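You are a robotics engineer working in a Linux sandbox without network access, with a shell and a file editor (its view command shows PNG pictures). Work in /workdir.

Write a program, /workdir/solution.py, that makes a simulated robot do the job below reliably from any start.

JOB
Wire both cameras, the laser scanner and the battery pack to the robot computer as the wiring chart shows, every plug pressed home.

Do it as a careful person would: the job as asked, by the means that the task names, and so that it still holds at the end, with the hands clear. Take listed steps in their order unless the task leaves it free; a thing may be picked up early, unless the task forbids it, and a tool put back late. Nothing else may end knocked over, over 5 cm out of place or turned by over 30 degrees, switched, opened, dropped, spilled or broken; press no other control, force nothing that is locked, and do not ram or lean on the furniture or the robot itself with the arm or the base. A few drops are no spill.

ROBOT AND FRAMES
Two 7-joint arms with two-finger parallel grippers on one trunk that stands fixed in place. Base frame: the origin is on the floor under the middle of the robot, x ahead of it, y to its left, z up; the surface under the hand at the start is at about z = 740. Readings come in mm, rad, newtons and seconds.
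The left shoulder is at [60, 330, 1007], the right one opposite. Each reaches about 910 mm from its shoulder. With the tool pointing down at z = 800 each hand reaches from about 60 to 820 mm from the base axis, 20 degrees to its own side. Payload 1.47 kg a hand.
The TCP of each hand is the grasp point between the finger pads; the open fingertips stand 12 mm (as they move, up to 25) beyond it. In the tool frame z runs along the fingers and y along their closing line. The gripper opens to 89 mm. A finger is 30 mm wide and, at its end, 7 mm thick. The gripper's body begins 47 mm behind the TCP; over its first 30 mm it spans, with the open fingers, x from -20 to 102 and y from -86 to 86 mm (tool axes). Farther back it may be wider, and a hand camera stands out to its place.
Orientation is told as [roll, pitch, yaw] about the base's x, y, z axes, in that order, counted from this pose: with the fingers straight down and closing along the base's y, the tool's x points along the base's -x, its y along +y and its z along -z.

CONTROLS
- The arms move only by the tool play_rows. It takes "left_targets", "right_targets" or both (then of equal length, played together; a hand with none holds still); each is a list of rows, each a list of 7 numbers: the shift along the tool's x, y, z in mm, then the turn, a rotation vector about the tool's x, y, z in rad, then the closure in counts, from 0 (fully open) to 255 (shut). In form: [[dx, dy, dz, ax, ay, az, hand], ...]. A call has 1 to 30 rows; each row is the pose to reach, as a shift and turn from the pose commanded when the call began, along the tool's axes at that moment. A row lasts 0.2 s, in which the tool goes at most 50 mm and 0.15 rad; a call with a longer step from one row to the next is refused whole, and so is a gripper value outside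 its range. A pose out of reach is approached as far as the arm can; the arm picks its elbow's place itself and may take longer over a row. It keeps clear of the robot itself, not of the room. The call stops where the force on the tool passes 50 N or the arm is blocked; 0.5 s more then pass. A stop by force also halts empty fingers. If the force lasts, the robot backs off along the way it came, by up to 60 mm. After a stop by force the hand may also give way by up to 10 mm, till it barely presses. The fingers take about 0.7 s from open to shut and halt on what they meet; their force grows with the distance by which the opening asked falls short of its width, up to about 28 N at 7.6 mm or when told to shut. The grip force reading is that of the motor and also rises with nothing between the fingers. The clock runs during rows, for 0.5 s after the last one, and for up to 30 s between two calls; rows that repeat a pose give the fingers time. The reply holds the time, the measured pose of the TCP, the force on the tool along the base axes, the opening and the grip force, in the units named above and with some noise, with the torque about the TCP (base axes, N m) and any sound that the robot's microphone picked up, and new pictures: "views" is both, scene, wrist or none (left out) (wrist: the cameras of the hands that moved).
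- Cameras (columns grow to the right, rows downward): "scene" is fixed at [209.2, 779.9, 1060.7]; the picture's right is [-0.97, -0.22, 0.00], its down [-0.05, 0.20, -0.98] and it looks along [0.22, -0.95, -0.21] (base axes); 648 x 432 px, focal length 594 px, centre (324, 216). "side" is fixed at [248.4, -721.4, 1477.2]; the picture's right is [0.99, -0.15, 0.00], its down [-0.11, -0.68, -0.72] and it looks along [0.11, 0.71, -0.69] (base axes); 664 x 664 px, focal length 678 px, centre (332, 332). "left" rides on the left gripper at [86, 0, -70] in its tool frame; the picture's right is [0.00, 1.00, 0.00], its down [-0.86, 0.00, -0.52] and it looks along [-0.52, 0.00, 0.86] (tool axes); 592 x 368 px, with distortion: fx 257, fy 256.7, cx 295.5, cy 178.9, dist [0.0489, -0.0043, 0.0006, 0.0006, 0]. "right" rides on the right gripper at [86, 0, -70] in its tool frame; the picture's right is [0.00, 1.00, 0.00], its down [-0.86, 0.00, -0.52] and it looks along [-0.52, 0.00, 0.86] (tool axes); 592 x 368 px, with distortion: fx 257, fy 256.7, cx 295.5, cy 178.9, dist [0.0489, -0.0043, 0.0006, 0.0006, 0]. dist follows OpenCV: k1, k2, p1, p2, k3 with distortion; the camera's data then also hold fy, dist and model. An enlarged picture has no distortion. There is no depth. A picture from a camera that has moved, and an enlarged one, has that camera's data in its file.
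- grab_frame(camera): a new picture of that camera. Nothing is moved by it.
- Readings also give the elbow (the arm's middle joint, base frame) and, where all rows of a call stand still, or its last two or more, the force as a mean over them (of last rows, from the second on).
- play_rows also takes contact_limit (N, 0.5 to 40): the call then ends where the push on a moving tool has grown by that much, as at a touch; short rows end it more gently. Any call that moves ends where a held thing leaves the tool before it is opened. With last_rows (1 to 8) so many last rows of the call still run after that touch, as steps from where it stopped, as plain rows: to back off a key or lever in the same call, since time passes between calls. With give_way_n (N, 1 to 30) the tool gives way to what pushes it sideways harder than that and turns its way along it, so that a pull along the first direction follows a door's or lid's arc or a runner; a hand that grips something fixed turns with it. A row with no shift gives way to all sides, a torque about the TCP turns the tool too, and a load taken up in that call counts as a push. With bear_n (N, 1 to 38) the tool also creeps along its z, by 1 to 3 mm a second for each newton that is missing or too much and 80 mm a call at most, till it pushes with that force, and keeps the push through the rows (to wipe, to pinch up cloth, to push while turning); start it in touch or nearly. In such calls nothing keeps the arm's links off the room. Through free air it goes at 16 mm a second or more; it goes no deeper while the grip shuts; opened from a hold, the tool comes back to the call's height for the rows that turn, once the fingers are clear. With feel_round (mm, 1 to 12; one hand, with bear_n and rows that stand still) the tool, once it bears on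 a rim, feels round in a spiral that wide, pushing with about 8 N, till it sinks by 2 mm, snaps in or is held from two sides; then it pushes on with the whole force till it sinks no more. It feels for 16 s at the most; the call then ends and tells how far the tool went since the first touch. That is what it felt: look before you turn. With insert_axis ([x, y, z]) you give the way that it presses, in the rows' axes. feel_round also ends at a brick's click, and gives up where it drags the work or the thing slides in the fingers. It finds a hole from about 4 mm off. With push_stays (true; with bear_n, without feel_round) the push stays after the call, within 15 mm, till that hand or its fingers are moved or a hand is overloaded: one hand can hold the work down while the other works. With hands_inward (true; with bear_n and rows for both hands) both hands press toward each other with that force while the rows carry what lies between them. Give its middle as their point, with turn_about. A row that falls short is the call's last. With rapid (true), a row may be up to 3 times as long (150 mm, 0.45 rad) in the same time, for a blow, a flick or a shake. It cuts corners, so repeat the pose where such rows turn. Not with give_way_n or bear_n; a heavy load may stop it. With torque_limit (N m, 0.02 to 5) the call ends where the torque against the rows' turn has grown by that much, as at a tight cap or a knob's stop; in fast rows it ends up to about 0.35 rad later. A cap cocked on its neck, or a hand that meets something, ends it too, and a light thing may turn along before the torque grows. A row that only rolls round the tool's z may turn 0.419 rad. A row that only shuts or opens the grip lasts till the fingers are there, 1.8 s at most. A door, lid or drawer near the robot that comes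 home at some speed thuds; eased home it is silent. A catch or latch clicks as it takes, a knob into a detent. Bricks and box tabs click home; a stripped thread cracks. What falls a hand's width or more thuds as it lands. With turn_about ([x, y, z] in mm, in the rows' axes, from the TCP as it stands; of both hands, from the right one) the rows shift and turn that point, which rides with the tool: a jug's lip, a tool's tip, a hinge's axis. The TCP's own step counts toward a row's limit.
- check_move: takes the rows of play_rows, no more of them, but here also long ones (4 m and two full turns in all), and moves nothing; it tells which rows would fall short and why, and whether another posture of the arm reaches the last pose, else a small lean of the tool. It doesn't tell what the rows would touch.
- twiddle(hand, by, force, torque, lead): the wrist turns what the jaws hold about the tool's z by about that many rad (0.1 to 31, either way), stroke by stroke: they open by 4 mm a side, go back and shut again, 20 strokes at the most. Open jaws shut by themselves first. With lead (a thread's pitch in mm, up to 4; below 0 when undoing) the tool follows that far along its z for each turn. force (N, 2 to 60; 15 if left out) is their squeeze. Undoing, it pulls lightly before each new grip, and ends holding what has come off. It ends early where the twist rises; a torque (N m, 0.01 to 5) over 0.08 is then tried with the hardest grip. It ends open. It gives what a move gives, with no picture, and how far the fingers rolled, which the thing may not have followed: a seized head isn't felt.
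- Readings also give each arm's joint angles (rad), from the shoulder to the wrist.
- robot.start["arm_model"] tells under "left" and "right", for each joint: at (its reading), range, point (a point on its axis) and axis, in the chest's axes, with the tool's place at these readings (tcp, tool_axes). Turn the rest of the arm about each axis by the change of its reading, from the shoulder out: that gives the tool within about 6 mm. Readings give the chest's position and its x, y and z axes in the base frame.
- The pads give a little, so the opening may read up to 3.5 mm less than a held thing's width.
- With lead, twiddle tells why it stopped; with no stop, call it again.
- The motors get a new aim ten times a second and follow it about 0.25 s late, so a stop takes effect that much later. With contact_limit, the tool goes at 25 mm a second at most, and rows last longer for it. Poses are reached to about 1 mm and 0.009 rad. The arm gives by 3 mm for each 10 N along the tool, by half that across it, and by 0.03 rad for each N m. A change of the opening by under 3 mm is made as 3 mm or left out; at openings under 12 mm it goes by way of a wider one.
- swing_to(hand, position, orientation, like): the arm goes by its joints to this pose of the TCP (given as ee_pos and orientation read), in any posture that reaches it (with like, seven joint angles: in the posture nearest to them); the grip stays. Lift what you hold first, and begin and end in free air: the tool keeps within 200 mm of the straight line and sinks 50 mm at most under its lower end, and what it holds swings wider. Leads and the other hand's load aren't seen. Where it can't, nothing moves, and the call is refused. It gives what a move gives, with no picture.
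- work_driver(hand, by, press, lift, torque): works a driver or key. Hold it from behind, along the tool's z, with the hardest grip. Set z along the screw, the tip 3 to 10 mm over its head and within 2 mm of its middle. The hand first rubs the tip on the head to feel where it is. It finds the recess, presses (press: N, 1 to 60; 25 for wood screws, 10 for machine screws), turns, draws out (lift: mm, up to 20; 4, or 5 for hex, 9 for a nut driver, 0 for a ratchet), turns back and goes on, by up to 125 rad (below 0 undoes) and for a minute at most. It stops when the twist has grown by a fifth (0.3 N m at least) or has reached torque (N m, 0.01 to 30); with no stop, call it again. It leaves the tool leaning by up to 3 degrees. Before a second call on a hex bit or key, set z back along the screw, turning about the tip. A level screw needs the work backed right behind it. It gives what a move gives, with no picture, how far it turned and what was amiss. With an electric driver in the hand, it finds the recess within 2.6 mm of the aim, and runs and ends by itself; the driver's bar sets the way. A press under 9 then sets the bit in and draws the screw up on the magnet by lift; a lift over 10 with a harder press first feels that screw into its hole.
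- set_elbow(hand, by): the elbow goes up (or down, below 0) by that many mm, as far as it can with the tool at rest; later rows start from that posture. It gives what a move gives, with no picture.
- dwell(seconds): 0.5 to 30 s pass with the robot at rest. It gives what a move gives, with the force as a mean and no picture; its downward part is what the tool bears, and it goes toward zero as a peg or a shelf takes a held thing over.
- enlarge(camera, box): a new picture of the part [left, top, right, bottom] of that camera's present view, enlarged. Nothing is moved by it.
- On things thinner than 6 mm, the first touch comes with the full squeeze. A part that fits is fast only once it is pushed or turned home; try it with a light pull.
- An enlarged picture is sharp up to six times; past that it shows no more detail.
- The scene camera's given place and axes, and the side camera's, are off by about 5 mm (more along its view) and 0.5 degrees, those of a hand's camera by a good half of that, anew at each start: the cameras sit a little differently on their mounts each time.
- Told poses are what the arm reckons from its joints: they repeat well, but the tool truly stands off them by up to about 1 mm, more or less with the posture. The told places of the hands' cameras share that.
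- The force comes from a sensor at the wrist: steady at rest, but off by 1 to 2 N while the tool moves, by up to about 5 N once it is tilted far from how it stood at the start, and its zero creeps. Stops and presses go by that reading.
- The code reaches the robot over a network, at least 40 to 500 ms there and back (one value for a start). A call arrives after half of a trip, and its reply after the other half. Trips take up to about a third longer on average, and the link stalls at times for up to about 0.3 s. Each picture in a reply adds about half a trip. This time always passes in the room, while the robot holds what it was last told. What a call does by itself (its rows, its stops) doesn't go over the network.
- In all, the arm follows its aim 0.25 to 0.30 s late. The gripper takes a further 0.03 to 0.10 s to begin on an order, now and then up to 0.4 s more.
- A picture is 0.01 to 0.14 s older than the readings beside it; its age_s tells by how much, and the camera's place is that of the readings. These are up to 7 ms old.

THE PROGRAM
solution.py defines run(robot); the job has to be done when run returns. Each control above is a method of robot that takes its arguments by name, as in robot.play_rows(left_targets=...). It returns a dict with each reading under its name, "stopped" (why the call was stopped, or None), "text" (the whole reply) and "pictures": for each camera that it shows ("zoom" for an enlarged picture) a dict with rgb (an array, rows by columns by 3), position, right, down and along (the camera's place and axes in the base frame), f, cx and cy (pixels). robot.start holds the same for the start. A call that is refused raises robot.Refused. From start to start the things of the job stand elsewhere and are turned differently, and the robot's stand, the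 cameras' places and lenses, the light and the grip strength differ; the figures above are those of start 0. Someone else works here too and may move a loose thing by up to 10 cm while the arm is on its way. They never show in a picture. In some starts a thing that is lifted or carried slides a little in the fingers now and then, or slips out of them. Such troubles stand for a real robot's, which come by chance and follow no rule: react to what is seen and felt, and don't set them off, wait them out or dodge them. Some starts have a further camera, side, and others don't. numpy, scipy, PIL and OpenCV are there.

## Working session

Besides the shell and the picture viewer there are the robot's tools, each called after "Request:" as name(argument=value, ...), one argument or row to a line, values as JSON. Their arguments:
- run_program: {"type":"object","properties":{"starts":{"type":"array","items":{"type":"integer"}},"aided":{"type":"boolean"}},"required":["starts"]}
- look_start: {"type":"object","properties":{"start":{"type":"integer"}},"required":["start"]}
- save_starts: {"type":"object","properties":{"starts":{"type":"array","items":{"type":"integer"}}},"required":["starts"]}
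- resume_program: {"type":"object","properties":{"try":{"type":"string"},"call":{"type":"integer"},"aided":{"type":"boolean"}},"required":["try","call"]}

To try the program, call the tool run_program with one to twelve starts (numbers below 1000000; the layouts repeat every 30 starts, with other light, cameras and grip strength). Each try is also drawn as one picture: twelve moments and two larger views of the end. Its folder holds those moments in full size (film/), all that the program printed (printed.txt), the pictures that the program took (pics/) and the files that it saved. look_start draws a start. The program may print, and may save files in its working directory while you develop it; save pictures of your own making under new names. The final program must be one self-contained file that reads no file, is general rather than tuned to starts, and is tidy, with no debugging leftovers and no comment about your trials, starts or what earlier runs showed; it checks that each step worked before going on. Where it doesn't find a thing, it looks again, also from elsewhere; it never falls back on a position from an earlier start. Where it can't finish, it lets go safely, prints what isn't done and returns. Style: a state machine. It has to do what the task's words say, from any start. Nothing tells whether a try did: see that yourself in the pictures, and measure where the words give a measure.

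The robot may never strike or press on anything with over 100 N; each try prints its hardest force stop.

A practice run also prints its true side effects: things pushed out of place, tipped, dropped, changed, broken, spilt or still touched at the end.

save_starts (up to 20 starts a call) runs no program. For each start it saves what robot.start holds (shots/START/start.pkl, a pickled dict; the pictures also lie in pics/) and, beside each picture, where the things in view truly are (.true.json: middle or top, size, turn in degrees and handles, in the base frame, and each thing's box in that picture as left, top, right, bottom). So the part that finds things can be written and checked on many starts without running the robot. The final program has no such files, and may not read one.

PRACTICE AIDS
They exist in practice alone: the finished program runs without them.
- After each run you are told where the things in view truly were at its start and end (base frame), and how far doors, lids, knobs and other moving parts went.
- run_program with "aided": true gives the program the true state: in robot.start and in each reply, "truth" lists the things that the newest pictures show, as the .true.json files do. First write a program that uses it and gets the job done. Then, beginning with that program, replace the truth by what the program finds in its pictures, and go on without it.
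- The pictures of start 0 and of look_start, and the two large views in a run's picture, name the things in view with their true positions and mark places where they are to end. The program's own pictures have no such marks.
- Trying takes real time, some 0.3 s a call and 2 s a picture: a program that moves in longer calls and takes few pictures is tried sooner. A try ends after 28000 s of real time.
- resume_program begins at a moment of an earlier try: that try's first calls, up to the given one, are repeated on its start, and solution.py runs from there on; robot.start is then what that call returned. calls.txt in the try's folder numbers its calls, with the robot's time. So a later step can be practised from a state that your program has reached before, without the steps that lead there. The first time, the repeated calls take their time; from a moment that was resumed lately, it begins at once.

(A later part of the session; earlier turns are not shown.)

```bash
cd /workdir; cat src/g_plan.py
```

```text
# ---------------------------------------------------------------- planning

# What stands on the bench, from the rig's origin: x from, to, y from, to, top.
BLOCKS = (
    (-42, 85, -250, 250, 746), (-36, 51, -76, 76, 788), (28, 52, -63, 63, 802),
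    (-40, 58, 103, 153, 778), (16, 56, 108, 148, 806), (-40, 58, -152, -104, 782),
    (-16, 37, 184, 226, 788), (-33, -16, 193, 217, 779), (-16, 37, -226, -184, 788), (-33, -16, -217, -193, 779),
    (-260, 150, -420, -316, 804), (-260, 150, -700, -420, 860),
)
ARCH_TOP = 900  # of a cord between its two sockets
FRONT_EDGE, SIDE_EDGE = -290, 295  # of the bench, from the rig's origin


class Ground:
    """A map of how high things stand on the bench."""

    def __init__(self, origin, filled=()):
        self.origin, self.corner = origin, origin[:2] + [-450, -700]
        self.heights = np.full((800, 1300), BENCH, np.float32)
        seats = [SOCKETS[name][0] for name in filled]
        self.build(self.heights, BLOCKS)
        self.build(self.heights, [(x - 3, x + 3, y - 5, y + 5, z + 28) for x, y, z in seats])
        self.build(self.heights, [(x - 2, x + 2, y - 1, y + 1, z + 50) for x, y, z in seats])
        chart = BENCH + np.minimum(1.4 * (np.arange(800) - 450 - 85), 275)
        self.heights = np.maximum(self.heights, np.float32(chart[:, None]))
        self.with_arches = self.heights.copy()
        spans = [sorted(SOCKETS[name][0][1] for name in lead.sockets)
                 for lead in LEADS if any(name in filled for name in lead.sockets)]
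        self.build(self.with_arches, [(-14, 60, low - 17, high + 17, ARCH_TOP) for low, high in spans])

    @staticmethod
    def build(heights, blocks):
        for x0, x1, y0, y1, top in blocks:
            block = heights[x0 + 447:x1 + 454, max(y0 + 697, 0):y1 + 704]
            block[:] = np.maximum(block, top)

    def cells(self, points):
        cells = np.clip(np.int32(points[..., :2] - self.corner + 0.5), 0, np.array(self.heights.shape) - 1)
        return cells[..., 0], cells[..., 1]

    def add_cords(self, view, leads):
        """Take in those of the leads that a view from above shows lying on the bench in front of the rig."""
        radius = THICK * abs(view.scale(view.on_level(view.size / 2, BENCH)))
        front = self.heights[90:410, 380:1000]
        cord_pixels, plug_pixels = (view.project(level_grid(self.corner[0] + np.arange(90, 410),
                                                            self.corner[1] + np.arange(380, 1000), BENCH + z))
                                    for z in (2.5, 7))
        for lead in leads:
            girth = girth_map(view, lead)
            plugs = cv2.distanceTransform(np.uint8(girth < radius), cv2.DIST_L2, 5) < radius
            front[:] = np.maximum(front, BENCH + 4.5 * (sample(girth, cord_pixels) > 0.7))
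            front[:] = np.maximum(front, BENCH + 2 * lead.half[2] * (sample(np.float32(plugs), plug_pixels) > 0.5))

    def headroom(self, points):
        return points[..., 2] - self.heights[self.cells(points)]

    def clearances(self, p, R, gap):
        """The room under the hand at each pose: to what stands there, and to the cords that arch over it."""
        skin, spare = hand_skin(round(gap))
        points = p[..., None, :] + skin @ np.swapaxes(R, -1, -2)
        cells = self.cells(points)
        return [(points[..., 2] - spare - heights[cells]).min(-1) for heights in (self.heights, self.with_arches)]

    def clearance(self, p, R, gap):
        return self.clearances(p, R, gap)[0]

    def crowding(self, p, R):
        """A cost for places at which the hand's body is in among the arching cords, where it may catch."""
        points = p[..., None, :] + BODY_SKIN @ R.T
        return short(max((points[..., 2] - self.with_arches[self.cells(points)]).min(), -55), -5, 11)


@dataclass
class Grasp:
    tool: Pose
    back: np.ndarray  # the way from which the hand comes
    gap: float        # the opening with which it comes
    cost: float
    style: tuple = ()
    onward: list = ()  # the options for where it goes from here

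    def path(self):
        """Places of the tool: high above, looking at the plug, at the plug, and lifted."""
        look = self.tool.p + 32 * self.back
        return np.array([[*look[:2], max(look[2] + 50, TRAVEL_LEVEL)], look, self.tool.p,
                         [*self.tool.p[:2], max(look[2], CARRY_LEVEL)]])

    def hindrance(self, ground):
        """A cost for what is in the hand's way; infinite if there is no room."""
        high, look, low, lifted = self.path()
        way = np.vstack([np.linspace(high, look, 8), np.linspace(look, low, 6), np.linspace(low, lifted, 10)])
        room = ground.clearance(way, self.tool.R, self.gap).min()
        return ground.crowding(way, self.tool.R) if room > -0.25 else np.inf


class Hoist(Grasp):
    """A grasp by which a plug is drawn out of its socket, and its lead up into the air."""

    def path(self):
        return np.vstack([super().path()[:3], hoisting(self.tool)])


def hoisting(tool):
    """Places of a tool that holds a plug in its socket: with the plug out, clear of the arching cords, and high up."""
    away = tool.p + 50 * (EZ - unit(tool.R[:, 2] * [1, 1, 0]))
    return np.array([tool.p + 16 * EZ, *np.linspace(away, [*away[:2], HOIST_LEVEL], 3)])


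TRAVEL_LEVEL, CARRY_LEVEL, HOIST_LEVEL = 910.0, 850.0, 1200.0
WORST_TOLL = 25.0
PINCH_GAP = 24.0

# How the hand may stand to a plug: with its camera over the tip (1) or over the cord (-1),
# the angle in degrees between fingers and plug, and how much less that is liked.
STYLES = {(1, 35): 0.5, (1, 45): 0.0, (1, 55): 0.0, (1, 63): 1.0, (-1, 62): 1.0, (-1, 72): 0.0, (-1, 80): 0.7}
CANTS = np.radians([0, -10, 10, -20, 20, -32, 32, -45, 45])


def grasps(lead, plug, ground):
    """The ways to take a plug, the best first.

    The hand leans back over the cord and takes the plug's body with one corner of its
    fingers, so that they end behind the body's front and the plug can go home.
    """
    plug, found = unrolled(lead, plug), []
    for quarter, style, cant in itertools.product(range(4), STYLES, CANTS):
        frame = rolled(plug, quarter * np.pi / 2 + cant)
        if frame.R[2, 2] < -0.2 or abs(cant) > 0.6 and not lead.keyless:
            continue
        flip, lean = style[0], np.radians(style[1])
        R = frame.R @ turn((np.pi / 2 + lean) * EY) @ turn((flip + 1) * np.pi / 2 * EZ)
        half_height = lead.half[1 if quarter % 2 else 2]
        gap = span(lead, plug.R, R[:, 1]) + 8
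        ahead = lead.half[0] - 3 - FINGER_WIDTH * np.sin(lean)
        depths = np.arange(-half_height - 3, half_height - 3, 0.4)
        places = frame.apply([[ahead, 0, depth] for depth in depths]) - R @ [-flip * FINGER_WIDTH / 2, 0, FINGER_END]
        free = ground.clearance(places, R, gap) > -0.2
        if not free.any():
            continue
        grasp = Grasp(Pose(places[free.argmax()], R), frame.R[:, 2], gap, 0, style)
        area, spread = pad_touch(lead, grasp.tool.inverse() * plug)
        grasp.cost = STYLES[style] + short(area, 36, 7) + short(spread, 4.3, 1.0) + grasp.hindrance(ground)
        grasp.cost += (cant / 0.6) ** 2 if lead.keyless else (cant / 0.25) ** 2 + 1.5 * (quarter % 2)
        if np.isfinite(grasp.cost):
            found.append(grasp)
    return sorted(found, key=lambda grasp: grasp.cost)


def pad_touch(lead, held):
    """The area in which a pad touches a plug that is held so, and how far it spreads from its middle.

    The larger both are, the less the plug can twist or get away.
    """
    way = unit(held.R[:, 0] * [1, 0, 1])
    across = np.cross(way, EY)
    half_height = lead.half[1] if abs(across @ held.R[:, 1]) > 0.7 else lead.half[2]
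    flat = np.array([lead.half[0] - 1, half_height - lead.rounding, 0])
    points = held.p + space_grid(-flat, flat - 0.5, 1) @ [way, across, EY]
    touch = points[(np.abs(points[:, 0]) < FINGER_WIDTH / 2) & (points[:, 2] < FINGER_END - 2)]
    return len(touch), np.linalg.norm(touch - touch.mean(0), axis=1).mean() if len(touch) else 0.0


@dataclass
class Entry:
    """One way to hold a plug over its socket."""
    heading: float
    tool: Pose  # with the plug home
    cost: float

    def away(self):
        return -unit(self.tool.R[:, 2] * [1, 1, 0])

    def path(self):
        """Places of the tool: on the way in, over the socket, with the plug home, and drawn away."""
        return self.tool.p + np.array([[45, 50], [0, 45], [0, 0], [50, 20], [60, 130]]) @ [self.away(), EZ]


def entries(lead, held, socket, ground):
    """The ways to bring a plug, held so in the tool's frame, home into a socket."""
    found = []
    for heading in np.arange(0, 2 * np.pi, np.pi / (6 if lead.keyless else 1)):
        entry = Entry(heading, seated(lead, socket, heading) * held.inverse(), 0)
        path = entry.path() + 4 * EZ
        way = np.vstack([np.linspace(a, b, 5) for a, b in zip(path, path[1:])])
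        room = ground.clearance(way, entry.tool.R, span(lead, held.R, EY) + 4).min()
        if room > 0 and entry.away()[0] < 0.6:
            entry.cost = short(room, 5, 3) + 2 * (1 + entry.away()[0]) ** 2 + ground.crowding(way, entry.tool.R)
            found.append(entry)
    return sorted(found, key=lambda entry: entry.cost)[:5]


def fit_for(lead, plug, options, socket, ground):
    """Of the grasps, the best of each style with which the plug can go into a socket."""
    found = []
    for grasp in options:
        if sum(other.style == grasp.style for other in found) < 2 and grasp.cost < options[0].cost + 25:
            onward = entries(lead, squared(lead, grasp.tool.inverse() * plug), socket, ground)[:3]
            found += [replace(grasp, onward=onward)] if onward else []
    return found


@dataclass
class Rest:
    """One way to lay down what is held."""
    tool: Pose
    cost: float = 0.0
    slant: tuple = (0, 0, 30)  # from there to where the hand begins to sink

    def path(self):
        top = self.tool.p + self.slant
        return np.linspace([*top[:2], max(top[2], CARRY_LEVEL)], self.tool.p, 3)


def rests(lead, held, anchor, reach, ground, heading=np.pi, margin=40):
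    """The ways to lay a spot of a lead, held so in the tool's frame, about so far from an anchor and in front of it.

    It keeps a margin from the front edge of the bench, and is best laid clear of other cords and of the rig.
    A plug held by its broad sides is tipped to fall flat.
    """
    way = unit(held.R[:, 0] * [1, 0, 1])
    up = unit(way[2] * way - EZ)
    level = Pose(held.p, np.stack([way, np.cross(up, way), up], 1))
    tips = (0.9, -0.9) if abs(held.R[1, 2]) > 0.6 and not lead.keyless else (0,)
    found = []
    for bearing, more, tip in itertools.product(np.radians(range(-45, 46, 15)), (0, 16, -16), tips):
        outward = turn((heading + bearing) * EZ)
        spot = Pose([*(anchor + (reach + more) * outward[:, 0])[:2], BENCH + 10], outward)
        rest = rolled(spot, tip) * level.inverse()
        lift = max(3 - ground.clearance(rest.p, rest.R, PINCH_GAP), 0)
        cluttered = ground.headroom(spot.apply(space_grid([-24, -20, 0], [16, 20, 0], 2))) < 9
        x, y, _ = spot.p - ground.origin
        if lift < 25 and abs(y) < SIDE_EDGE - 40 and x > FRONT_EDGE + margin:
            cost = (bearing / 0.45) ** 2 + (more / 20) ** 2 + (lift / 12) ** 2 + short(-x, min(reach, 150), 15)
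            found.append(Rest(rest.shifted(lift * EZ), cost + 4 * cluttered.any() + 9 * cluttered.mean()))
    return sorted(found, key=lambda rest: rest.cost)[:5]


def spreads(lead, held, ground):
    """The ways to lay out, along the front of the rig, a lead that hangs by a plug held so in the tool's frame."""
    found = []
    for x, side in itertools.product((-160, -195), (1, -1)):
        options = rests(lead, held, ground.origin + x * EX, lead.length / 2, ground, side * np.pi / 2, 85)
        found += [replace(rest, slant=(0, -0.8 * side * lead.length, lead.length + 60)) for rest in options[:3]]
    return found


def pinches(lead, spot, radius, anchor, reach, ground):
    """The ways to take a spot of a lead, which is that thick, from above and lay it in front of an anchor."""
    found = []
    flat = pointing(unit(spot.R[:, 0] * [1, 1, 0] + 1e-3 * EX))
    gaps = (PINCH_GAP, PINCH_GAP / 2) if radius < THICK else (PINCH_GAP,)
    for gap, flip, tilt, cant in itertools.product(gaps, (0, np.pi), (0, -0.4, 0.4), (0, -0.3, 0.3, -0.6, 0.6)):
        R = flat @ turn([cant, 0, 0]) @ turn([0, tilt, 0]) @ TOOL_DOWN @ turn(flip * EZ)
        bites = np.arange(11, 3.4, -0.5)
        places = spot.p + (bites[:, None] - radius - FINGER_END) * R[:, 2]
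        free = ground.clearance(places, R, gap) > 0.3
        grasp = Grasp(Pose(places[free.argmax()], R), -R[:, 2], gap, 3 * (gap < PINCH_GAP))
        grasp.cost += 6 * (tilt ** 2 + cant ** 2) + short(bites[free.argmax()], 9, 2)
        grasp.cost += grasp.hindrance(ground) if free.any() else np.inf
        if np.isfinite(grasp.cost):
            found.append(grasp)
    found = [replace(grasp, onward=rests(lead, grasp.tool.inverse() * spot, anchor, reach, ground))
             for grasp in sorted(found, key=lambda grasp: grasp.cost)[:6]]
    return [grasp for grasp in found if grasp.onward]


def natural_reach(lead):
    """How far from a plug that is home the lead's other plug lies when the cord is at ease."""
    return 0.7 * lead.length - 15


def trailing_cost(lead, plug, others, name, rig):
    """How badly a lead's other plug will lie once the first is in the named socket.

    It lies best when the cord has drawn it a little way after it, clear of the rig and not far from its own
    socket.  If it has to be carried round the first plug, the cord is twisted.  A plug that is carried toward
    the other pushes that ahead of it, which must not go off the bench.
    """
    if not others:
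        return 0.0
    socket, onward = rig.socket(name), rig.socket(lead.port if name == lead.device else lead.device)
    way = (others[0].p - socket) * [1, 1, 0]
    apart, natural = np.linalg.norm(way), natural_reach(lead)
    ends = socket + way * min(1, (natural + 15) / apart)
    cost = short(apart - natural, 20, 14) + short(natural - apart, -60, 110)
    cost += short(others[0].R[:, 0] @ unit(way), 0.7, 0.2) + short(rig.origin[0] - ends[0], 85, 16)
    cost += short(-abs(ends[1] - onward[1]), -140, 70)
    cost += 4 * (not lead.keyless and unit(way)[1] * np.sign(onward[1] - socket[1]) < -0.5)
    pushed = others[0].p[1] + 0.5 * (socket[1] - plug.p[1]) - rig.origin[1]
    return cost + short(-abs(pushed + 10), -255, 12)


def travel(a, b):
    """A cost for the swing between each of the postures a and each of b."""
    change = np.abs(a[:, None] - b)
    return 0.25 * change.max(2) ** 2 + 0.2 * change.sum(2)


def distinct(costs, keys, most):
    """The numbers of the cheapest few whose keys differ from each other."""
    picked = []
    for k in np.argsort(costs)[:400]:
        if len(picked) < most and np.isfinite(costs[k]) and (np.abs(keys[picked] - keys[k]).max(1) > 0.35).all():
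            picked.append(k)
    return picked


@dataclass
class Plan:
    cost: float
    option: object
    postures: np.ndarray


class Planner:
    """Picks postures for one arm while the other stands still."""

    def __init__(self, hands, hand, ground):
        other = HANDS[1 - HANDS.index(hand)]
        centres, radii = hands.arms[other].balls(hands.joints(other)[None])
        self.arm, self.now, self.ground, self.others = hands.arms[hand], hands.joints(hand), ground, (centres[0], radii)
        self.hubs = hands.hubs[hand]

    def toll(self, stops, leash):
        """The cost of a swing.

        With a lead in the hand, leash is a place and how far from it the tool may go.  The
        tool should then go straight, for the stiff cord pushes its other end about.
        """
        between = np.vstack([np.linspace(a, b, 5)[1:] for a, b in zip(stops, stops[1:])])
        p, R, _, _ = self.arm.forward(between)
        room, room_to_arches = self.ground.clearances(p, R, 30)
        cost = self.arm.strain(between, self.ground, self.others, nimble=False)
        cost += short(room, 25, 8) + short(room, 8, 0.8) + short(np.maximum(room_to_arches, -10), 25, 9)
        turning = angle_between(R[1:], R[:-1]).sum()
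        if leash is None:
            return cost.max() + turning ** 2 / 20 + 0.2 * len(stops)
        cost += short(leash[1] - np.linalg.norm(p - leash[0], axis=1), 0, 12)
        ends, steps = p[[0, -1], 2], np.diff(self.arm.forward(stops)[0][:, :2], axis=0)
        cost += short(ends.max() + 20 - p[:, 2], 0, 25) + short(p[:, 2], ends.min() - 10, 15)
        detour = np.linalg.norm(steps, axis=1).sum() - np.linalg.norm(steps.sum(0))
        return cost.max() + turning ** 2 / 5 + (detour / 45) ** 2

    def route(self, start, goal, leash=None):
        """The cost of the best swing between two postures, and the postures after the first."""
        found = [(self.toll(stops, leash), stops[1:]) for stops in self.arm.swings(start, goal)]
        return min(found, key=lambda route: route[0])

    def detour(self, goal):
        """Like route, for the empty hand from here, by way of another posture if that is much better."""
        found = [self.route(self.now, goal)]
        for hub in self.hubs if found[0][0] > 10 else ():
            there, on = self.route(self.now, hub), self.route(hub, goal)
            found.append((max(there[0], on[0]) + 4, np.vstack([there[1], on[1]])))
        return min(found, key=lambda route: route[0])

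    def postures(self, options):
        R, paths = np.array([o.tool.R for o in options]), np.array([o.path() for o in options])
        which, first, last, cost = self.arm.postures(R, paths, self.ground, self.others, self.now)
        return which, first, last, cost + np.array([o.cost for o in options])[which]

    def plans(self, options, leash=None, worst_toll=WORST_TOLL):
        """Plans to reach one of the options from here, the best first."""
        if not options:
            return []
        which, first, _, cost = self.postures(options)
        cost = cost + travel(self.now[None], first)[0]
        found = []
        for k in distinct(cost, first, 20):
            if len(found) < 3 or cost[k] + 1 < min(plan.cost for plan in found):
                toll, stops = self.route(self.now, first[k], leash) if leash else self.detour(first[k])
                if toll < worst_toll:
                    found.append(Plan(cost[k] + toll, options[which[k]], stops))
        return sorted(found, key=lambda plan: plan.cost)

    def grasp_plans(self, options, leash):
        """Like plans, for grasps, of which only those count from which the hand can go onward."""
        if not options:
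            return []
        onward = [(k, entry) for k, grasp in enumerate(options) for entry in grasp.onward]
        which, first, lifted, cost = self.postures(options)
        way, over, _, then = self.postures([entry for _, entry in onward])
        cost = (cost + 0.3 * travel(self.now[None], first)[0])[:, None] + then + travel(lifted, over)
        cost[which[:, None] != np.array([k for k, _ in onward])[way]] = np.inf
        found = []
        for i in distinct(cost.min(1), first, 12) if cost.size else ():
            j = cost[i].argmin()
            if len(found) < 2 or cost[i, j] + 2 < min(plan.cost for plan in found):
                carry = self.route(lifted[i], over[j], leash)[0]
                toll, stops = self.detour(first[i]) if carry < WORST_TOLL else (np.inf, None)
                if toll < WORST_TOLL:
                    found.append(Plan(cost[i, j] + 0.4 * toll + carry, options[which[i]], stops))
        return sorted(found, key=lambda plan: plan.cost)


@dataclass
class Stand:
    """A pose to go to and stay at."""
    tool: Pose
    cost: float = 0.0

    def path(self):
        return self.tool.p[None]


def watch_stand(origin, hand, nearer=0.0):
    """From where a hand sees all the leads and is out of the other's way."""
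    side = SIDE[hand]
    place = origin + [-230 + 0.4 * nearer, side * (340 - nearer), 1130]
    return Stand(looking(place, origin + [-50, side * 30, BENCH], EX))


def search_stands(origin, hand):
    """From where a hand sees between the rig's parts and behind them."""
    side = SIDE[hand]
    return [Stand(looking(origin + [x, side * y, 1070], origin + [-50, side * 40, BENCH], EX), (x / 50) ** 2)
            for x in (0, -40, -80, -120) for y in (170, 220)]
```

```bash
cd /workdir; sed -n 296,350p src/j_job.py; cat src/f_plug.py
```

```text
        off = (self.hands.pose(task.hand) * task.held).apply(task.lead.nose) - task.hole
        return np.hypot(*off[:2]) < 6 and self.height() < AT_LATCH

    def pushes(self):
        """Push down step by step; yields the force against the push till there is a snap, then seats the plug firmly.

        The hand gives way to the side and to a twist, either of which would jam the plug.
        It aims a little toward its shoulder, away from which the arm yields.
        """
        hands, hand, held = self.hands, self.task.hand, self.task.held
        at_rest, start = hands.load(hand), hands.aims[hand]
        inward = 0.75 * unit((hands.arms[hand].points[0] - start.p) * [1, 1, 0])
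        hands.slide(hand, start.shifted(-2.5 * EZ), start.shifted(inward - 6 * EZ), stride=2)
        for _ in range(24):
            push, torque = hands.load(hand) - at_rest
            if hands.readings["stopped"] or "snap" in hands.sounds and push[2] > SEATING_PUSH:
                return
            if "snap" not in hands.sounds:
                yield push[2]
            plug = hands.aims[hand] * held
            twist = torque[2] - np.cross(plug.p - hands.aims[hand].p, push)[2] / 1000
            step = np.clip(inward + 0.4 * push * [1, 1, 0], -2, 2) - 2.5 * EZ
            plug = Pose(plug.p + step, turn(np.clip(0.2 * twist, -0.03, 0.03) * EZ) @ plug.R)
            hands.slide(hand, plug * held.inverse(), stride=2)

    def lift_from_socket(self):
        task, hands = self.task, self.hands
        pose = hands.pose(task.hand)
        if task.entry and np.linalg.norm(pose.p - task.entry.tool.p) < 40:
            hands.move(task.hand, *(Pose(place, pose.R) for place in task.entry.path()[1::-1]), stride=10)

    def let_go(self):
        self.hands.open_to(self.task.hand, max(self.hands.gap(self.task.hand) + 4, PINCH_GAP))

    # ---- states

    def locate(self):
        """Find the rig; if the first pictures do not show it, look from other places."""
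        origin = find_rig(self.hands.lenses.values())
        for shift in ([0, 0, 0], [-60, 70, 0], [60, -70, 0]):
            if origin is None:
                for hand in HANDS:
                    self.go(hand, [watch_stand(WORK_MIDDLE + shift, hand, 100)])
                pictures = [self.hands.enlarge(hand, WORK_MIDDLE + BENCH * EZ, 220) for hand in HANDS]
                origin = find_rig([View(picture) for picture in pictures])
        if origin is None:
            raise Hitch("the rig is not in sight")
        self.rig = Rig(origin)
        return self.calibrate

    def calibrate(self):
        """Look at the sockets and at the fingertips, which tells how the cameras really sit."""
        hands, rig = self.hands, self.rig
        for hand in HANDS:
            hands.open_to(hand, SHOW_GAP)

# ---------------------------------------------------------------- plugs in pictures
# A plug's frame: x toward its tip, y across its width, z through its thickness.

CORD_RADIUS = 2.3


def rounded_box(middle, half, radius):
    """Points whose hull is a box with rounded edges."""
    steps = np.array(np.meshgrid(*3 * [[-1, -0.45, 0, 0.45, 1]])).reshape(3, -1).T
    ways = unit(steps[np.abs(steps).max(1) == 1])
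    corners = np.array(np.meshgrid(*3 * [[-1, 1]])).reshape(3, -1).T
    return np.vstack([middle + c * (np.array(half) - radius) + radius * ways[(ways * c >= 0).all(1)]
                      for c in corners])


def cone(x0, r0, x1, r1):
    angles = np.linspace(0, 2 * np.pi, 16, endpoint=False)
    return np.array([[x, r * np.cos(a), r * np.sin(a)] for x, r in ((x0, r0), (x1, r1)) for a in angles])


class Lead:
    """One lead: its colour, the shape of its two plugs and the sockets that it joins."""

    def __init__(self, name, port, device, length, hue, tint, body, rounding, tip):
        self.name, self.port, self.device, self.length = name, port, device, length
        self.sockets = (port, device)
        self.hue, self.tint = hue, np.array(tint, np.float32)
        self.half = np.array(body) / 2
        self.rounding = rounding
        self.keyless = SOCKETS[port][1] == "barrel"
        self.depth = tip[0]
        self.nose = np.array([self.half[0] + self.depth, 0, 0])
        self.body = rounded_box(np.zeros(3), self.half, rounding)
        self.tip = rounded_box(self.nose - [self.depth / 2, 0, 0], np.array(tip) / 2, 0.5)
        self.boot = cone(-self.half[0], 3.85, -self.half[0] - 10, 2.7)
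        self.stub = cone(-self.half[0] - 9, CORD_RADIUS, -self.half[0] - 18, CORD_RADIUS)

    def layers(self, view):
        """The picture's mask of this colour, and how strongly each pixel is tinted with it."""
        if self.name not in view.colours:
            rgb = cv2.GaussianBlur(view.rgb.astype(np.float32), (0, 0), 0.7)
            hue, saturation, value = cv2.split(cv2.cvtColor(rgb, cv2.COLOR_RGB2HSV))
            mask = np.abs((hue - self.hue[0] + 180) % 360 - 180) < self.hue[1]
            mask &= (saturation > 0.36) & (saturation * value > 9)
            view.colours[self.name] = mask.astype(np.float32), (rgb @ self.tint) * 200 / (value + 100)
        return view.colours[self.name]


LEADS = (
    Lead("red", "12 V", "BATT", 245, (356, 13), (1, -1, 0), (27.5, 11.6, 11.6), 3.8, (10, 5.5, 5.5)),
    Lead("green", "NET", "LASER", 285, (135, 22), (0, 1, -1), (28, 17, 12), 1.6, (13, 12, 8)),
    Lead("orange", "CAM B", "LEFT", 325, (23, 13), (1, 0, -1), (28, 17, 10), 1.6, (9, 12, 4.5)),
    Lead("purple", "CAM A", "RIGHT", 365, (264, 20), (0, -1, 1), (28, 17, 10), 1.6, (9, 12, 4.5)),
)
THICK = 4.2  # more than a cord's or a boot's radius, less than a plug's
NUDGES = np.diag([0.1, 0.1, 0.1, 0.005, 0.005, 0.005])


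def hull(view, points):
    """The points that make the outline of a convex part, in order, and their pixels."""
    pixels = view.project(points)
    order = cv2.convexHull(pixels.astype(np.float32), returnPoints=False)[:, 0]
    return points[order], pixels[order]


def within(polygon, pixels, margin):
    edges = np.roll(polygon, -1, 0) - polygon
    normals = unit(edges[:, ::-1] * [1, -1] + 1e-12)
    return (((pixels[:, None] - polygon) * normals).sum(2) < margin).all(1)


def outline(view, lead, pose):
    """Points along the free outline of a plug's coloured parts, and their normals in the picture."""
    body, boot, tip, stub = (hull(view, pose.apply(part)) for part in (lead.body, lead.boot, lead.tip, lead.stub))
    from_ahead = (view.camera.p - pose.p) @ pose.R[:, 0] > lead.half[0]
    scale = view.scale(pose.p)
    points, normals = [], []
    for (corners, pixels), covers in ((body, [boot, stub] + [tip] * int(from_ahead)), (boot, [body, stub])):
        edges = np.roll(pixels, -1, 0) - pixels
        run = np.concatenate([[0], np.cumsum(np.linalg.norm(edges, axis=1))])
        stations = np.arange(0, run[-1], scale)
        k = np.searchsorted(run, stations, "right") - 1
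        share = ((stations - run[k]) / (run[k + 1] - run[k]))[:, None]
        at = pixels[k] + share * edges[k]
        free = view.shows(at, 3)
        for cover in [part[1] for part in covers] + view.covers:
            free &= ~within(cover, at, 0.4 * scale)
        points.append((corners[k] + share * (np.roll(corners, -1, 0) - corners)[k])[free])
        normals.append(unit(edges[k][:, ::-1] * [1, -1])[free])
    return np.vstack(points), np.vstack(normals)


def edge_offsets(view, lead, points, normals, reach):
    """How far outward, in mm, the colour's edge lies from each outline point; nan where none is."""
    mask, tint = lead.layers(view)
    scale = view.scale(points.mean(0))
    steps = np.arange(-int(2 * reach * scale) - 8, int(2 * reach * scale) + 9) / 2
    pixels = view.project(points)[:, None] + steps[:, None] * normals[:, None]
    inside, level = sample(mask, pixels), sample(tint, pixels)
    fall = level[:, 4:-8] - level[:, 8:-4]
    ends = (inside[:, :-12] > 0.5) & (inside[:, 12:] < 0.5)
    steps = steps[6:-6]
    crest = np.zeros(fall.shape, bool)
    crest[:, 1:-1] = (fall[:, 1:-1] >= fall[:, :-2]) & (fall[:, 1:-1] > fall[:, 2:])
    merit = np.where(ends & crest, fall / (1 + (steps / (reach * scale)) ** 2), 0)
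    rows, k = np.arange(len(points)), np.clip(merit.argmax(1), 1, len(steps) - 2)
    a, b, c = fall[rows, k - 1], fall[rows, k], fall[rows, k + 1]
    found = steps[k] + 0.25 * (a - c) / np.minimum(a - 2 * b + c, -1e-6)
    return np.where(merit.max(1) > 2, found / scale, np.nan)


def even_share(weight, doubt):
    """How much of an even offset all round the outline is to be put down to blur and shade."""
    total = weight @ weight + 1e-9
    return (1 - 1 / np.sqrt(1 + total * doubt ** 2)) / total


def edge_rows(view, lead, pose, reach):
    """How well a plug's outline meets the colour's edges, from 0 to 1, and weighted equations for a better fit.

    Their columns stand for a nudge of the plug, a shift across the picture, and the edge's offset.
    """
    points, normals = outline(view, lead, pose) if view.scale(pose.p) > 0 else ([], [])
    if len(points) < 8:
        return 0.0, np.zeros((0, 9))
    offsets = edge_offsets(view, lead, points, normals, reach)
    scale, found = view.scale(pose.p), np.isfinite(offsets)
    doubt = np.hypot(0.8 / scale, 0.1)
    points, normals, offsets = points[found], normals[found], offsets[found]
    moved = np.array([view.project((pose.nudged(nudge) * pose.inverse()).apply(points)) for nudge in NUDGES])
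    slopes = ((moved - view.project(points)) * normals).sum(2).T / scale / NUDGES.diagonal()
    weight = 0.35 / doubt / np.hypot(1, offsets / max(reach / 3, doubt)) ** 1.5
    rows = np.column_stack([slopes, normals, offsets]) * weight[:, None]
    rows -= np.outer(weight, weight @ rows) * even_share(weight, doubt)
    return np.exp(-0.5 * (offsets / (doubt + 0.15)) ** 2).sum() / len(found), rows


def fit_plug(views, lead, pose, reaches=(5, 4, 3, 2, 1.5, 1, 1), holds=None):
    """Move a plug's pose till its outline meets the colour's edges in all views.

    Two cameras may disagree a little.  holds(pose) may give further misses, each in units of its own
    doubt.  Returns the pose and, for each view, the share of the outline that has an edge on it.
    """
    count = len(views)
    shares, shifts, firmness = np.zeros(count), np.zeros((count, 2)), 1.5 if count > 1 else 100
    for reach in reaches:
        system = [np.column_stack([np.diag([0.3, 0.3, 0.3, 4, 4, 4] + 2 * count * [firmness]),
                                   np.append(np.zeros(6), -firmness * shifts)])]
        for n, view in enumerate(views):
            shares[n], rows = edge_rows(view, lead, pose.shifted(view.camera.R[:, :2] @ shifts[n]), reach)
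            system.append(np.column_stack([rows[:, :6], np.kron(np.eye(count)[[n]], rows[:, 6:8]), rows[:, 8]]))
        if holds:
            miss = holds(pose)
            slopes = np.array([holds(pose.nudged(nudge)) - miss for nudge in NUDGES]).T / NUDGES.diagonal()
            system.append(np.column_stack([slopes, np.zeros((len(miss), 2 * count)), -miss]))
        system = np.vstack(system)
        step = np.linalg.lstsq(system[:, :-1], system[:, -1], rcond=None)[0]
        pose, shifts = pose.nudged(step), shifts + step[6:].reshape(count, 2)
    return pose, shares


def rolled(pose, angle):
    return pose.nudged(np.array([0, 0, 0, angle, 0, 0]))


def pointing(way):
    """The orientation of a plug that points that way and lies as flat as it can."""
    across = unit(np.cross(EZ, way) + [0, 1e-6, 0])
    return np.stack([way, across, np.cross(way, across)], 1)


def unrolled(lead, plug):
    """The pose of a plug, with a round one taken to lie flat unless it stands."""
    return Pose(plug.p, pointing(plug.R[:, 0])) if lead.keyless and abs(plug.R[2, 0]) < 0.8 else plug


def lying(lead):
    """A hold for fit_plug that keeps a plug down on the bench."""
    return lambda pose: np.array([(pose.apply(lead.body)[:, 2].min() - BENCH) / 1.5, pose.R[2, 0] / 0.2])


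def staying(plug, place_doubts, turn_doubts):
    """A hold for fit_plug that keeps a plug near a pose; the doubts are along and about its own axes."""
    back = plug.inverse()
    return lambda pose: np.concatenate([back.apply(pose.p) / place_doubts, turn_vector(back.R @ pose.R) / turn_doubts])


def laid_flat(lead, plug):
    """The plug's pose laid exactly on the bench, or None if it does not lie on its broad side there."""
    tipped = abs(plug.R[2, 1]) > 0.2 and not (lead.keyless and abs(plug.R[2, 2]) < 0.2)
    if tipped or abs(plug.R[2, 0]) > 0.08 or plug.p[2] > BENCH + lead.half[2] + 2.5:
        return None
    return Pose([*plug.p[:2], BENCH + lead.half[2]], pointing(unit(plug.R[:, 0] * [1, 1, 0])))


def space_grid(low, high, step):
    return np.stack(np.meshgrid(*(np.arange(a, b + 1, step) for a, b in zip(low, high))), -1).reshape(-1, 3)


def girth_map(view, lead):
    """For each pixel: its distance from the edge of the lead's colour."""
    return cv2.distanceTransform(np.uint8(lead.layers(view)[0]), cv2.DIST_L2, 5)


def girths(views, maps, points):
    """For each view: half the width, in mm, of the colour where the points appear."""
    return np.array([sample(m, view.project(points)) / view.scale(points) for view, m in zip(views, maps)])


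def thick_spots(views, lead, origin, known):
    """Places where the lead's colour is thicker than its cord, apart from known ones."""
    maps = [girth_map(view, lead) for view in views]

    def erase(place):
        for view, girth in zip(views, maps):
            cv2.circle(girth, tuple(int(v) for v in view.project(place)), int(21 * view.scale(place)), 0, -1)

    for place in known:
        erase(place)
    spots = []
    in_space = space_grid(origin + [-340, -305, BENCH + 5], origin + [80, 290, BENCH + 110], 4)
    on_bench = space_grid(origin + [-340, -305, BENCH + 6], origin + [-45, 290, BENCH + 6], 2)
    for grid, agreed in ((in_space, np.min), (on_bench, np.max)):
        grid = grid[agreed(girths(views, maps, grid), 0) > THICK]
        for _ in range(3 if len(grid) else 0):
            thickness = agreed(girths(views, maps, grid), 0)
            if thickness.max() > THICK:
                spots.append(grid[thickness.argmax()])
                erase(spots[-1])
    return spots


def find_plug(views, lead, near):
    """The pose of the plug that close views show near a place, or None."""
    grid = space_grid(near - 16, near + 16, 2)
    grid = grid[grid[:, 2] > BENCH + 3]
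    views = [view for view in views if girths([view], [girth_map(view, lead)], grid).max() > THICK]
    if not views:
        return None
    maps = [girth_map(view, lead) for view in views]
    ways = unit(np.random.default_rng(0).normal(size=(900, 3)))
    if len(views) == 1:
        grid, ways = grid[grid[:, 2] < BENCH + 9], unit(ways * [1, 1, 0.1])
    thickness = girths(views, maps, grid).min(0) if len(grid) else np.zeros(1)
    if thickness.max() < 0.8 * THICK:
        return None
    middle = grid[thickness > 0.75 * thickness.max()].mean(0)
    stations = np.array([-30, -26, -22, -18, -12, -6, 6, 11, 21, 25])
    along = np.minimum(girths(views, maps, middle + stations[:, None, None] * ways), 2.5).sum(0)
    merits = np.where(stations < 20, 1, -1) @ along
    best, level = ways[merits.argmax()], ways[(merits - 99 * (np.abs(ways[:, 2]) > 0.15)).argmax()]
    holds = lying(lead) if len(views) == 1 else None
    found = None
    for way in (best, level, -level, -best):
        for roll in np.radians([0, 45] if lead.keyless else [0, 45, 90, 135]):
            pose, shares = fit_plug(views, lead, rolled(Pose(middle, pointing(way)), roll), holds=holds)
            if found is None or shares.sum() > found[1].sum():
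                found = pose, shares
            if found[1].min() > 0.88:
                return found[0]
    return found[0] if found[1].max() > 0.8 or found[1].min() > 0.6 else None


def cord_spots(views, lead, origin, anchor):
    """Poses along the lead's cord where nearly all views agree on it, the farthest from the anchor first."""
    points = space_grid(origin + [-340, -300, BENCH + 3], origin + [80, 280, BENCH + 110], 2)
    lacks = np.zeros(len(points), int)
    for view in views:
        lacks += sample(lead.layers(view)[0], view.project(points)) < 0.5
        points, lacks = points[lacks < 2], lacks[lacks < 2]
        if not len(points):
            return []
    spots = []
    for point in points[np.argsort(40 * lacks - np.linalg.norm(points - anchor, axis=1))]:
        apart = np.linalg.norm(points - point, axis=1)
        if len(spots) < 14 and (apart < 11).sum() > 15 and all(np.linalg.norm(point - s.p) > 18 for s in spots):
            near, weights = points[apart < 11], 5.0 ** -lacks[apart < 11]
            middle = np.average(near, 0, weights)
            spreads, ways = np.linalg.eigh(np.cov(near.T, aweights=weights))
            if spreads[2] > 3 * spreads[1]:
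                spots.append(Pose(middle, pointing(ways[:, 2] * np.copysign(1, ways[:, 2] @ (middle - anchor)))))
    return spots


def meetings(views, leads, origin):
    """The patches of the bench in front of the rig, each as a list of places, where some of the leads meet."""
    grid = level_grid(origin[0] + np.arange(-340, -44, 2), origin[1] + np.arange(-305, 296, 2), BENCH + 4)
    near = 0
    for lead in leads:
        seen = np.max([sample(lead.layers(view)[0], view.project(grid)) for view in views], 0) > 0.4
        near += cv2.dilate(np.uint8(seen), np.ones((5, 5)))
    count, labels = cv2.connectedComponents(np.uint8(near > 1))
    return sorted((grid[labels == k] for k in range(1, count)), key=len, reverse=True)[:8]


def lies_under(view, lead, other, place):
    """Whether a close view of a place shows the lead cut in two by the other."""
    scale = view.scale(place)

    def disc(size):
        return cv2.getStructuringElement(cv2.MORPH_ELLIPSE, 2 * (2 * round(size * scale / 2) + 1,))

    solid = cv2.morphologyEx(lead.layers(view)[0], cv2.MORPH_CLOSE, disc(1.2))
    _, labels, sizes, _ = cv2.connectedComponentsWithStats(np.uint8(solid))
    cord = cv2.morphologyEx(other.layers(view)[0], cv2.MORPH_OPEN, disc(2))
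    touched = np.unique(labels[cv2.dilate(cord, disc(4)) > 0])
    return (sizes[touched[touched > 0], cv2.CC_STAT_AREA] > 20 * scale ** 2).sum() > 1


def seated(lead, socket, heading=0.0):
    """The pose of a plug that is home in the socket at that place."""
    return Pose(socket + lead.half[0] * EZ, turn(heading * EZ) @ [[0, 0, -1], [0, -1, 0], [-1, 0, 0]])


def fills(views, lead, socket):
    """Whether any of the views shows something as thick as a plug, in the lead's colour, over the socket."""
    column = socket + np.arange(10, 25)[:, None] * EZ
    return girths(views, [girth_map(view, lead) for view in views], column).max() > 0.8 * THICK


def find_standing(views, lead, socket):
    """The pose of the lead's plug if the views show it standing in the socket, home or not; else None."""
    fits = [fit_plug(views, lead, seated(lead, socket + height * EZ, heading))
            for height in (0, lead.depth / 2) for heading in ((0, np.pi / 4) if lead.keyless else (0,))]
    plug, shares = max(fits, key=lambda fit: fit[1].sum())
    off = plug.apply(lead.nose) - socket
    stands = np.hypot(*off[:2]) < 4 and -lead.depth - 4 < off[2] < -1.5 and plug.R[2, 0] < -0.95
    return plug if stands and shares.mean() > 0.5 else None


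def fit_near(view, lead, plug):
    """Correct a plug's pose, known from afar, by one close view; the likeliest guess that fits well is taken."""
    flat = laid_flat(lead, plug)
    guesses = [(flat, [4, 4, 0.1], [0.01, 0.005, 0.1])] if flat else []
    guesses += [(rolled(plug, roll), [1.5] * 3, [0.06, 0.03, 0.05]) for roll in (0, -0.25, 0.25, -0.5, 0.5)]
    fits = []
    for pose, *doubts in guesses:
        if all(shares[0] < 0.75 for _, shares in fits):
            fits.append(fit_plug([view], lead, pose, holds=staying(pose, *doubts)))
    return max(enumerate(fits), key=lambda numbered: numbered[1][1][0] + 0.1 * (numbered[0] == 0))[1]


def span(lead, R, way):
    """How wide a plug is along a way."""
    return 11.8 if lead.keyless else 2 * np.abs(way @ R) @ lead.half


def squared(lead, held):
    """A plug's pose in the tool's frame once the fingers have shut on two of its sides."""
    way = unit(held.R[:, 0] * [1, 0, 1])
    flat = np.stack([way, EY, np.cross(way, EY)], 1)
    quarters = [flat @ turn(k * np.pi / 2 * EX) for k in range(4)]
    return Pose(held.p * [1, 0, 1], min(quarters, key=lambda R: angle_between(R, held.R)))


def fit_held(view, lead, before, tool, gap):
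    """The pose of a plug in the fingers, from the hand's own camera and from how it sat before.

    The picture tells little of how far away the plug is, so in that direction it is taken to have stayed.
    """
    closing = tool.R[:, 1]
    across = 1.2 if abs(unit(before.p - view.camera.p) @ before.R[:, 0]) > 0.6 else 0.45
    stays = staying(before, [1.2 if lead.keyless else 2.5, across, across], [0.3, 0.035, 0.035])

    def holds(pose):
        return np.array([(pose.p - tool.p) @ closing / 0.4, pose.R[:, 0] @ closing / 0.02,
                         (span(lead, pose.R, closing) - gap) / 0.5, *stays(pose)])

    return fit_plug([view], lead, before, holds=holds)
```

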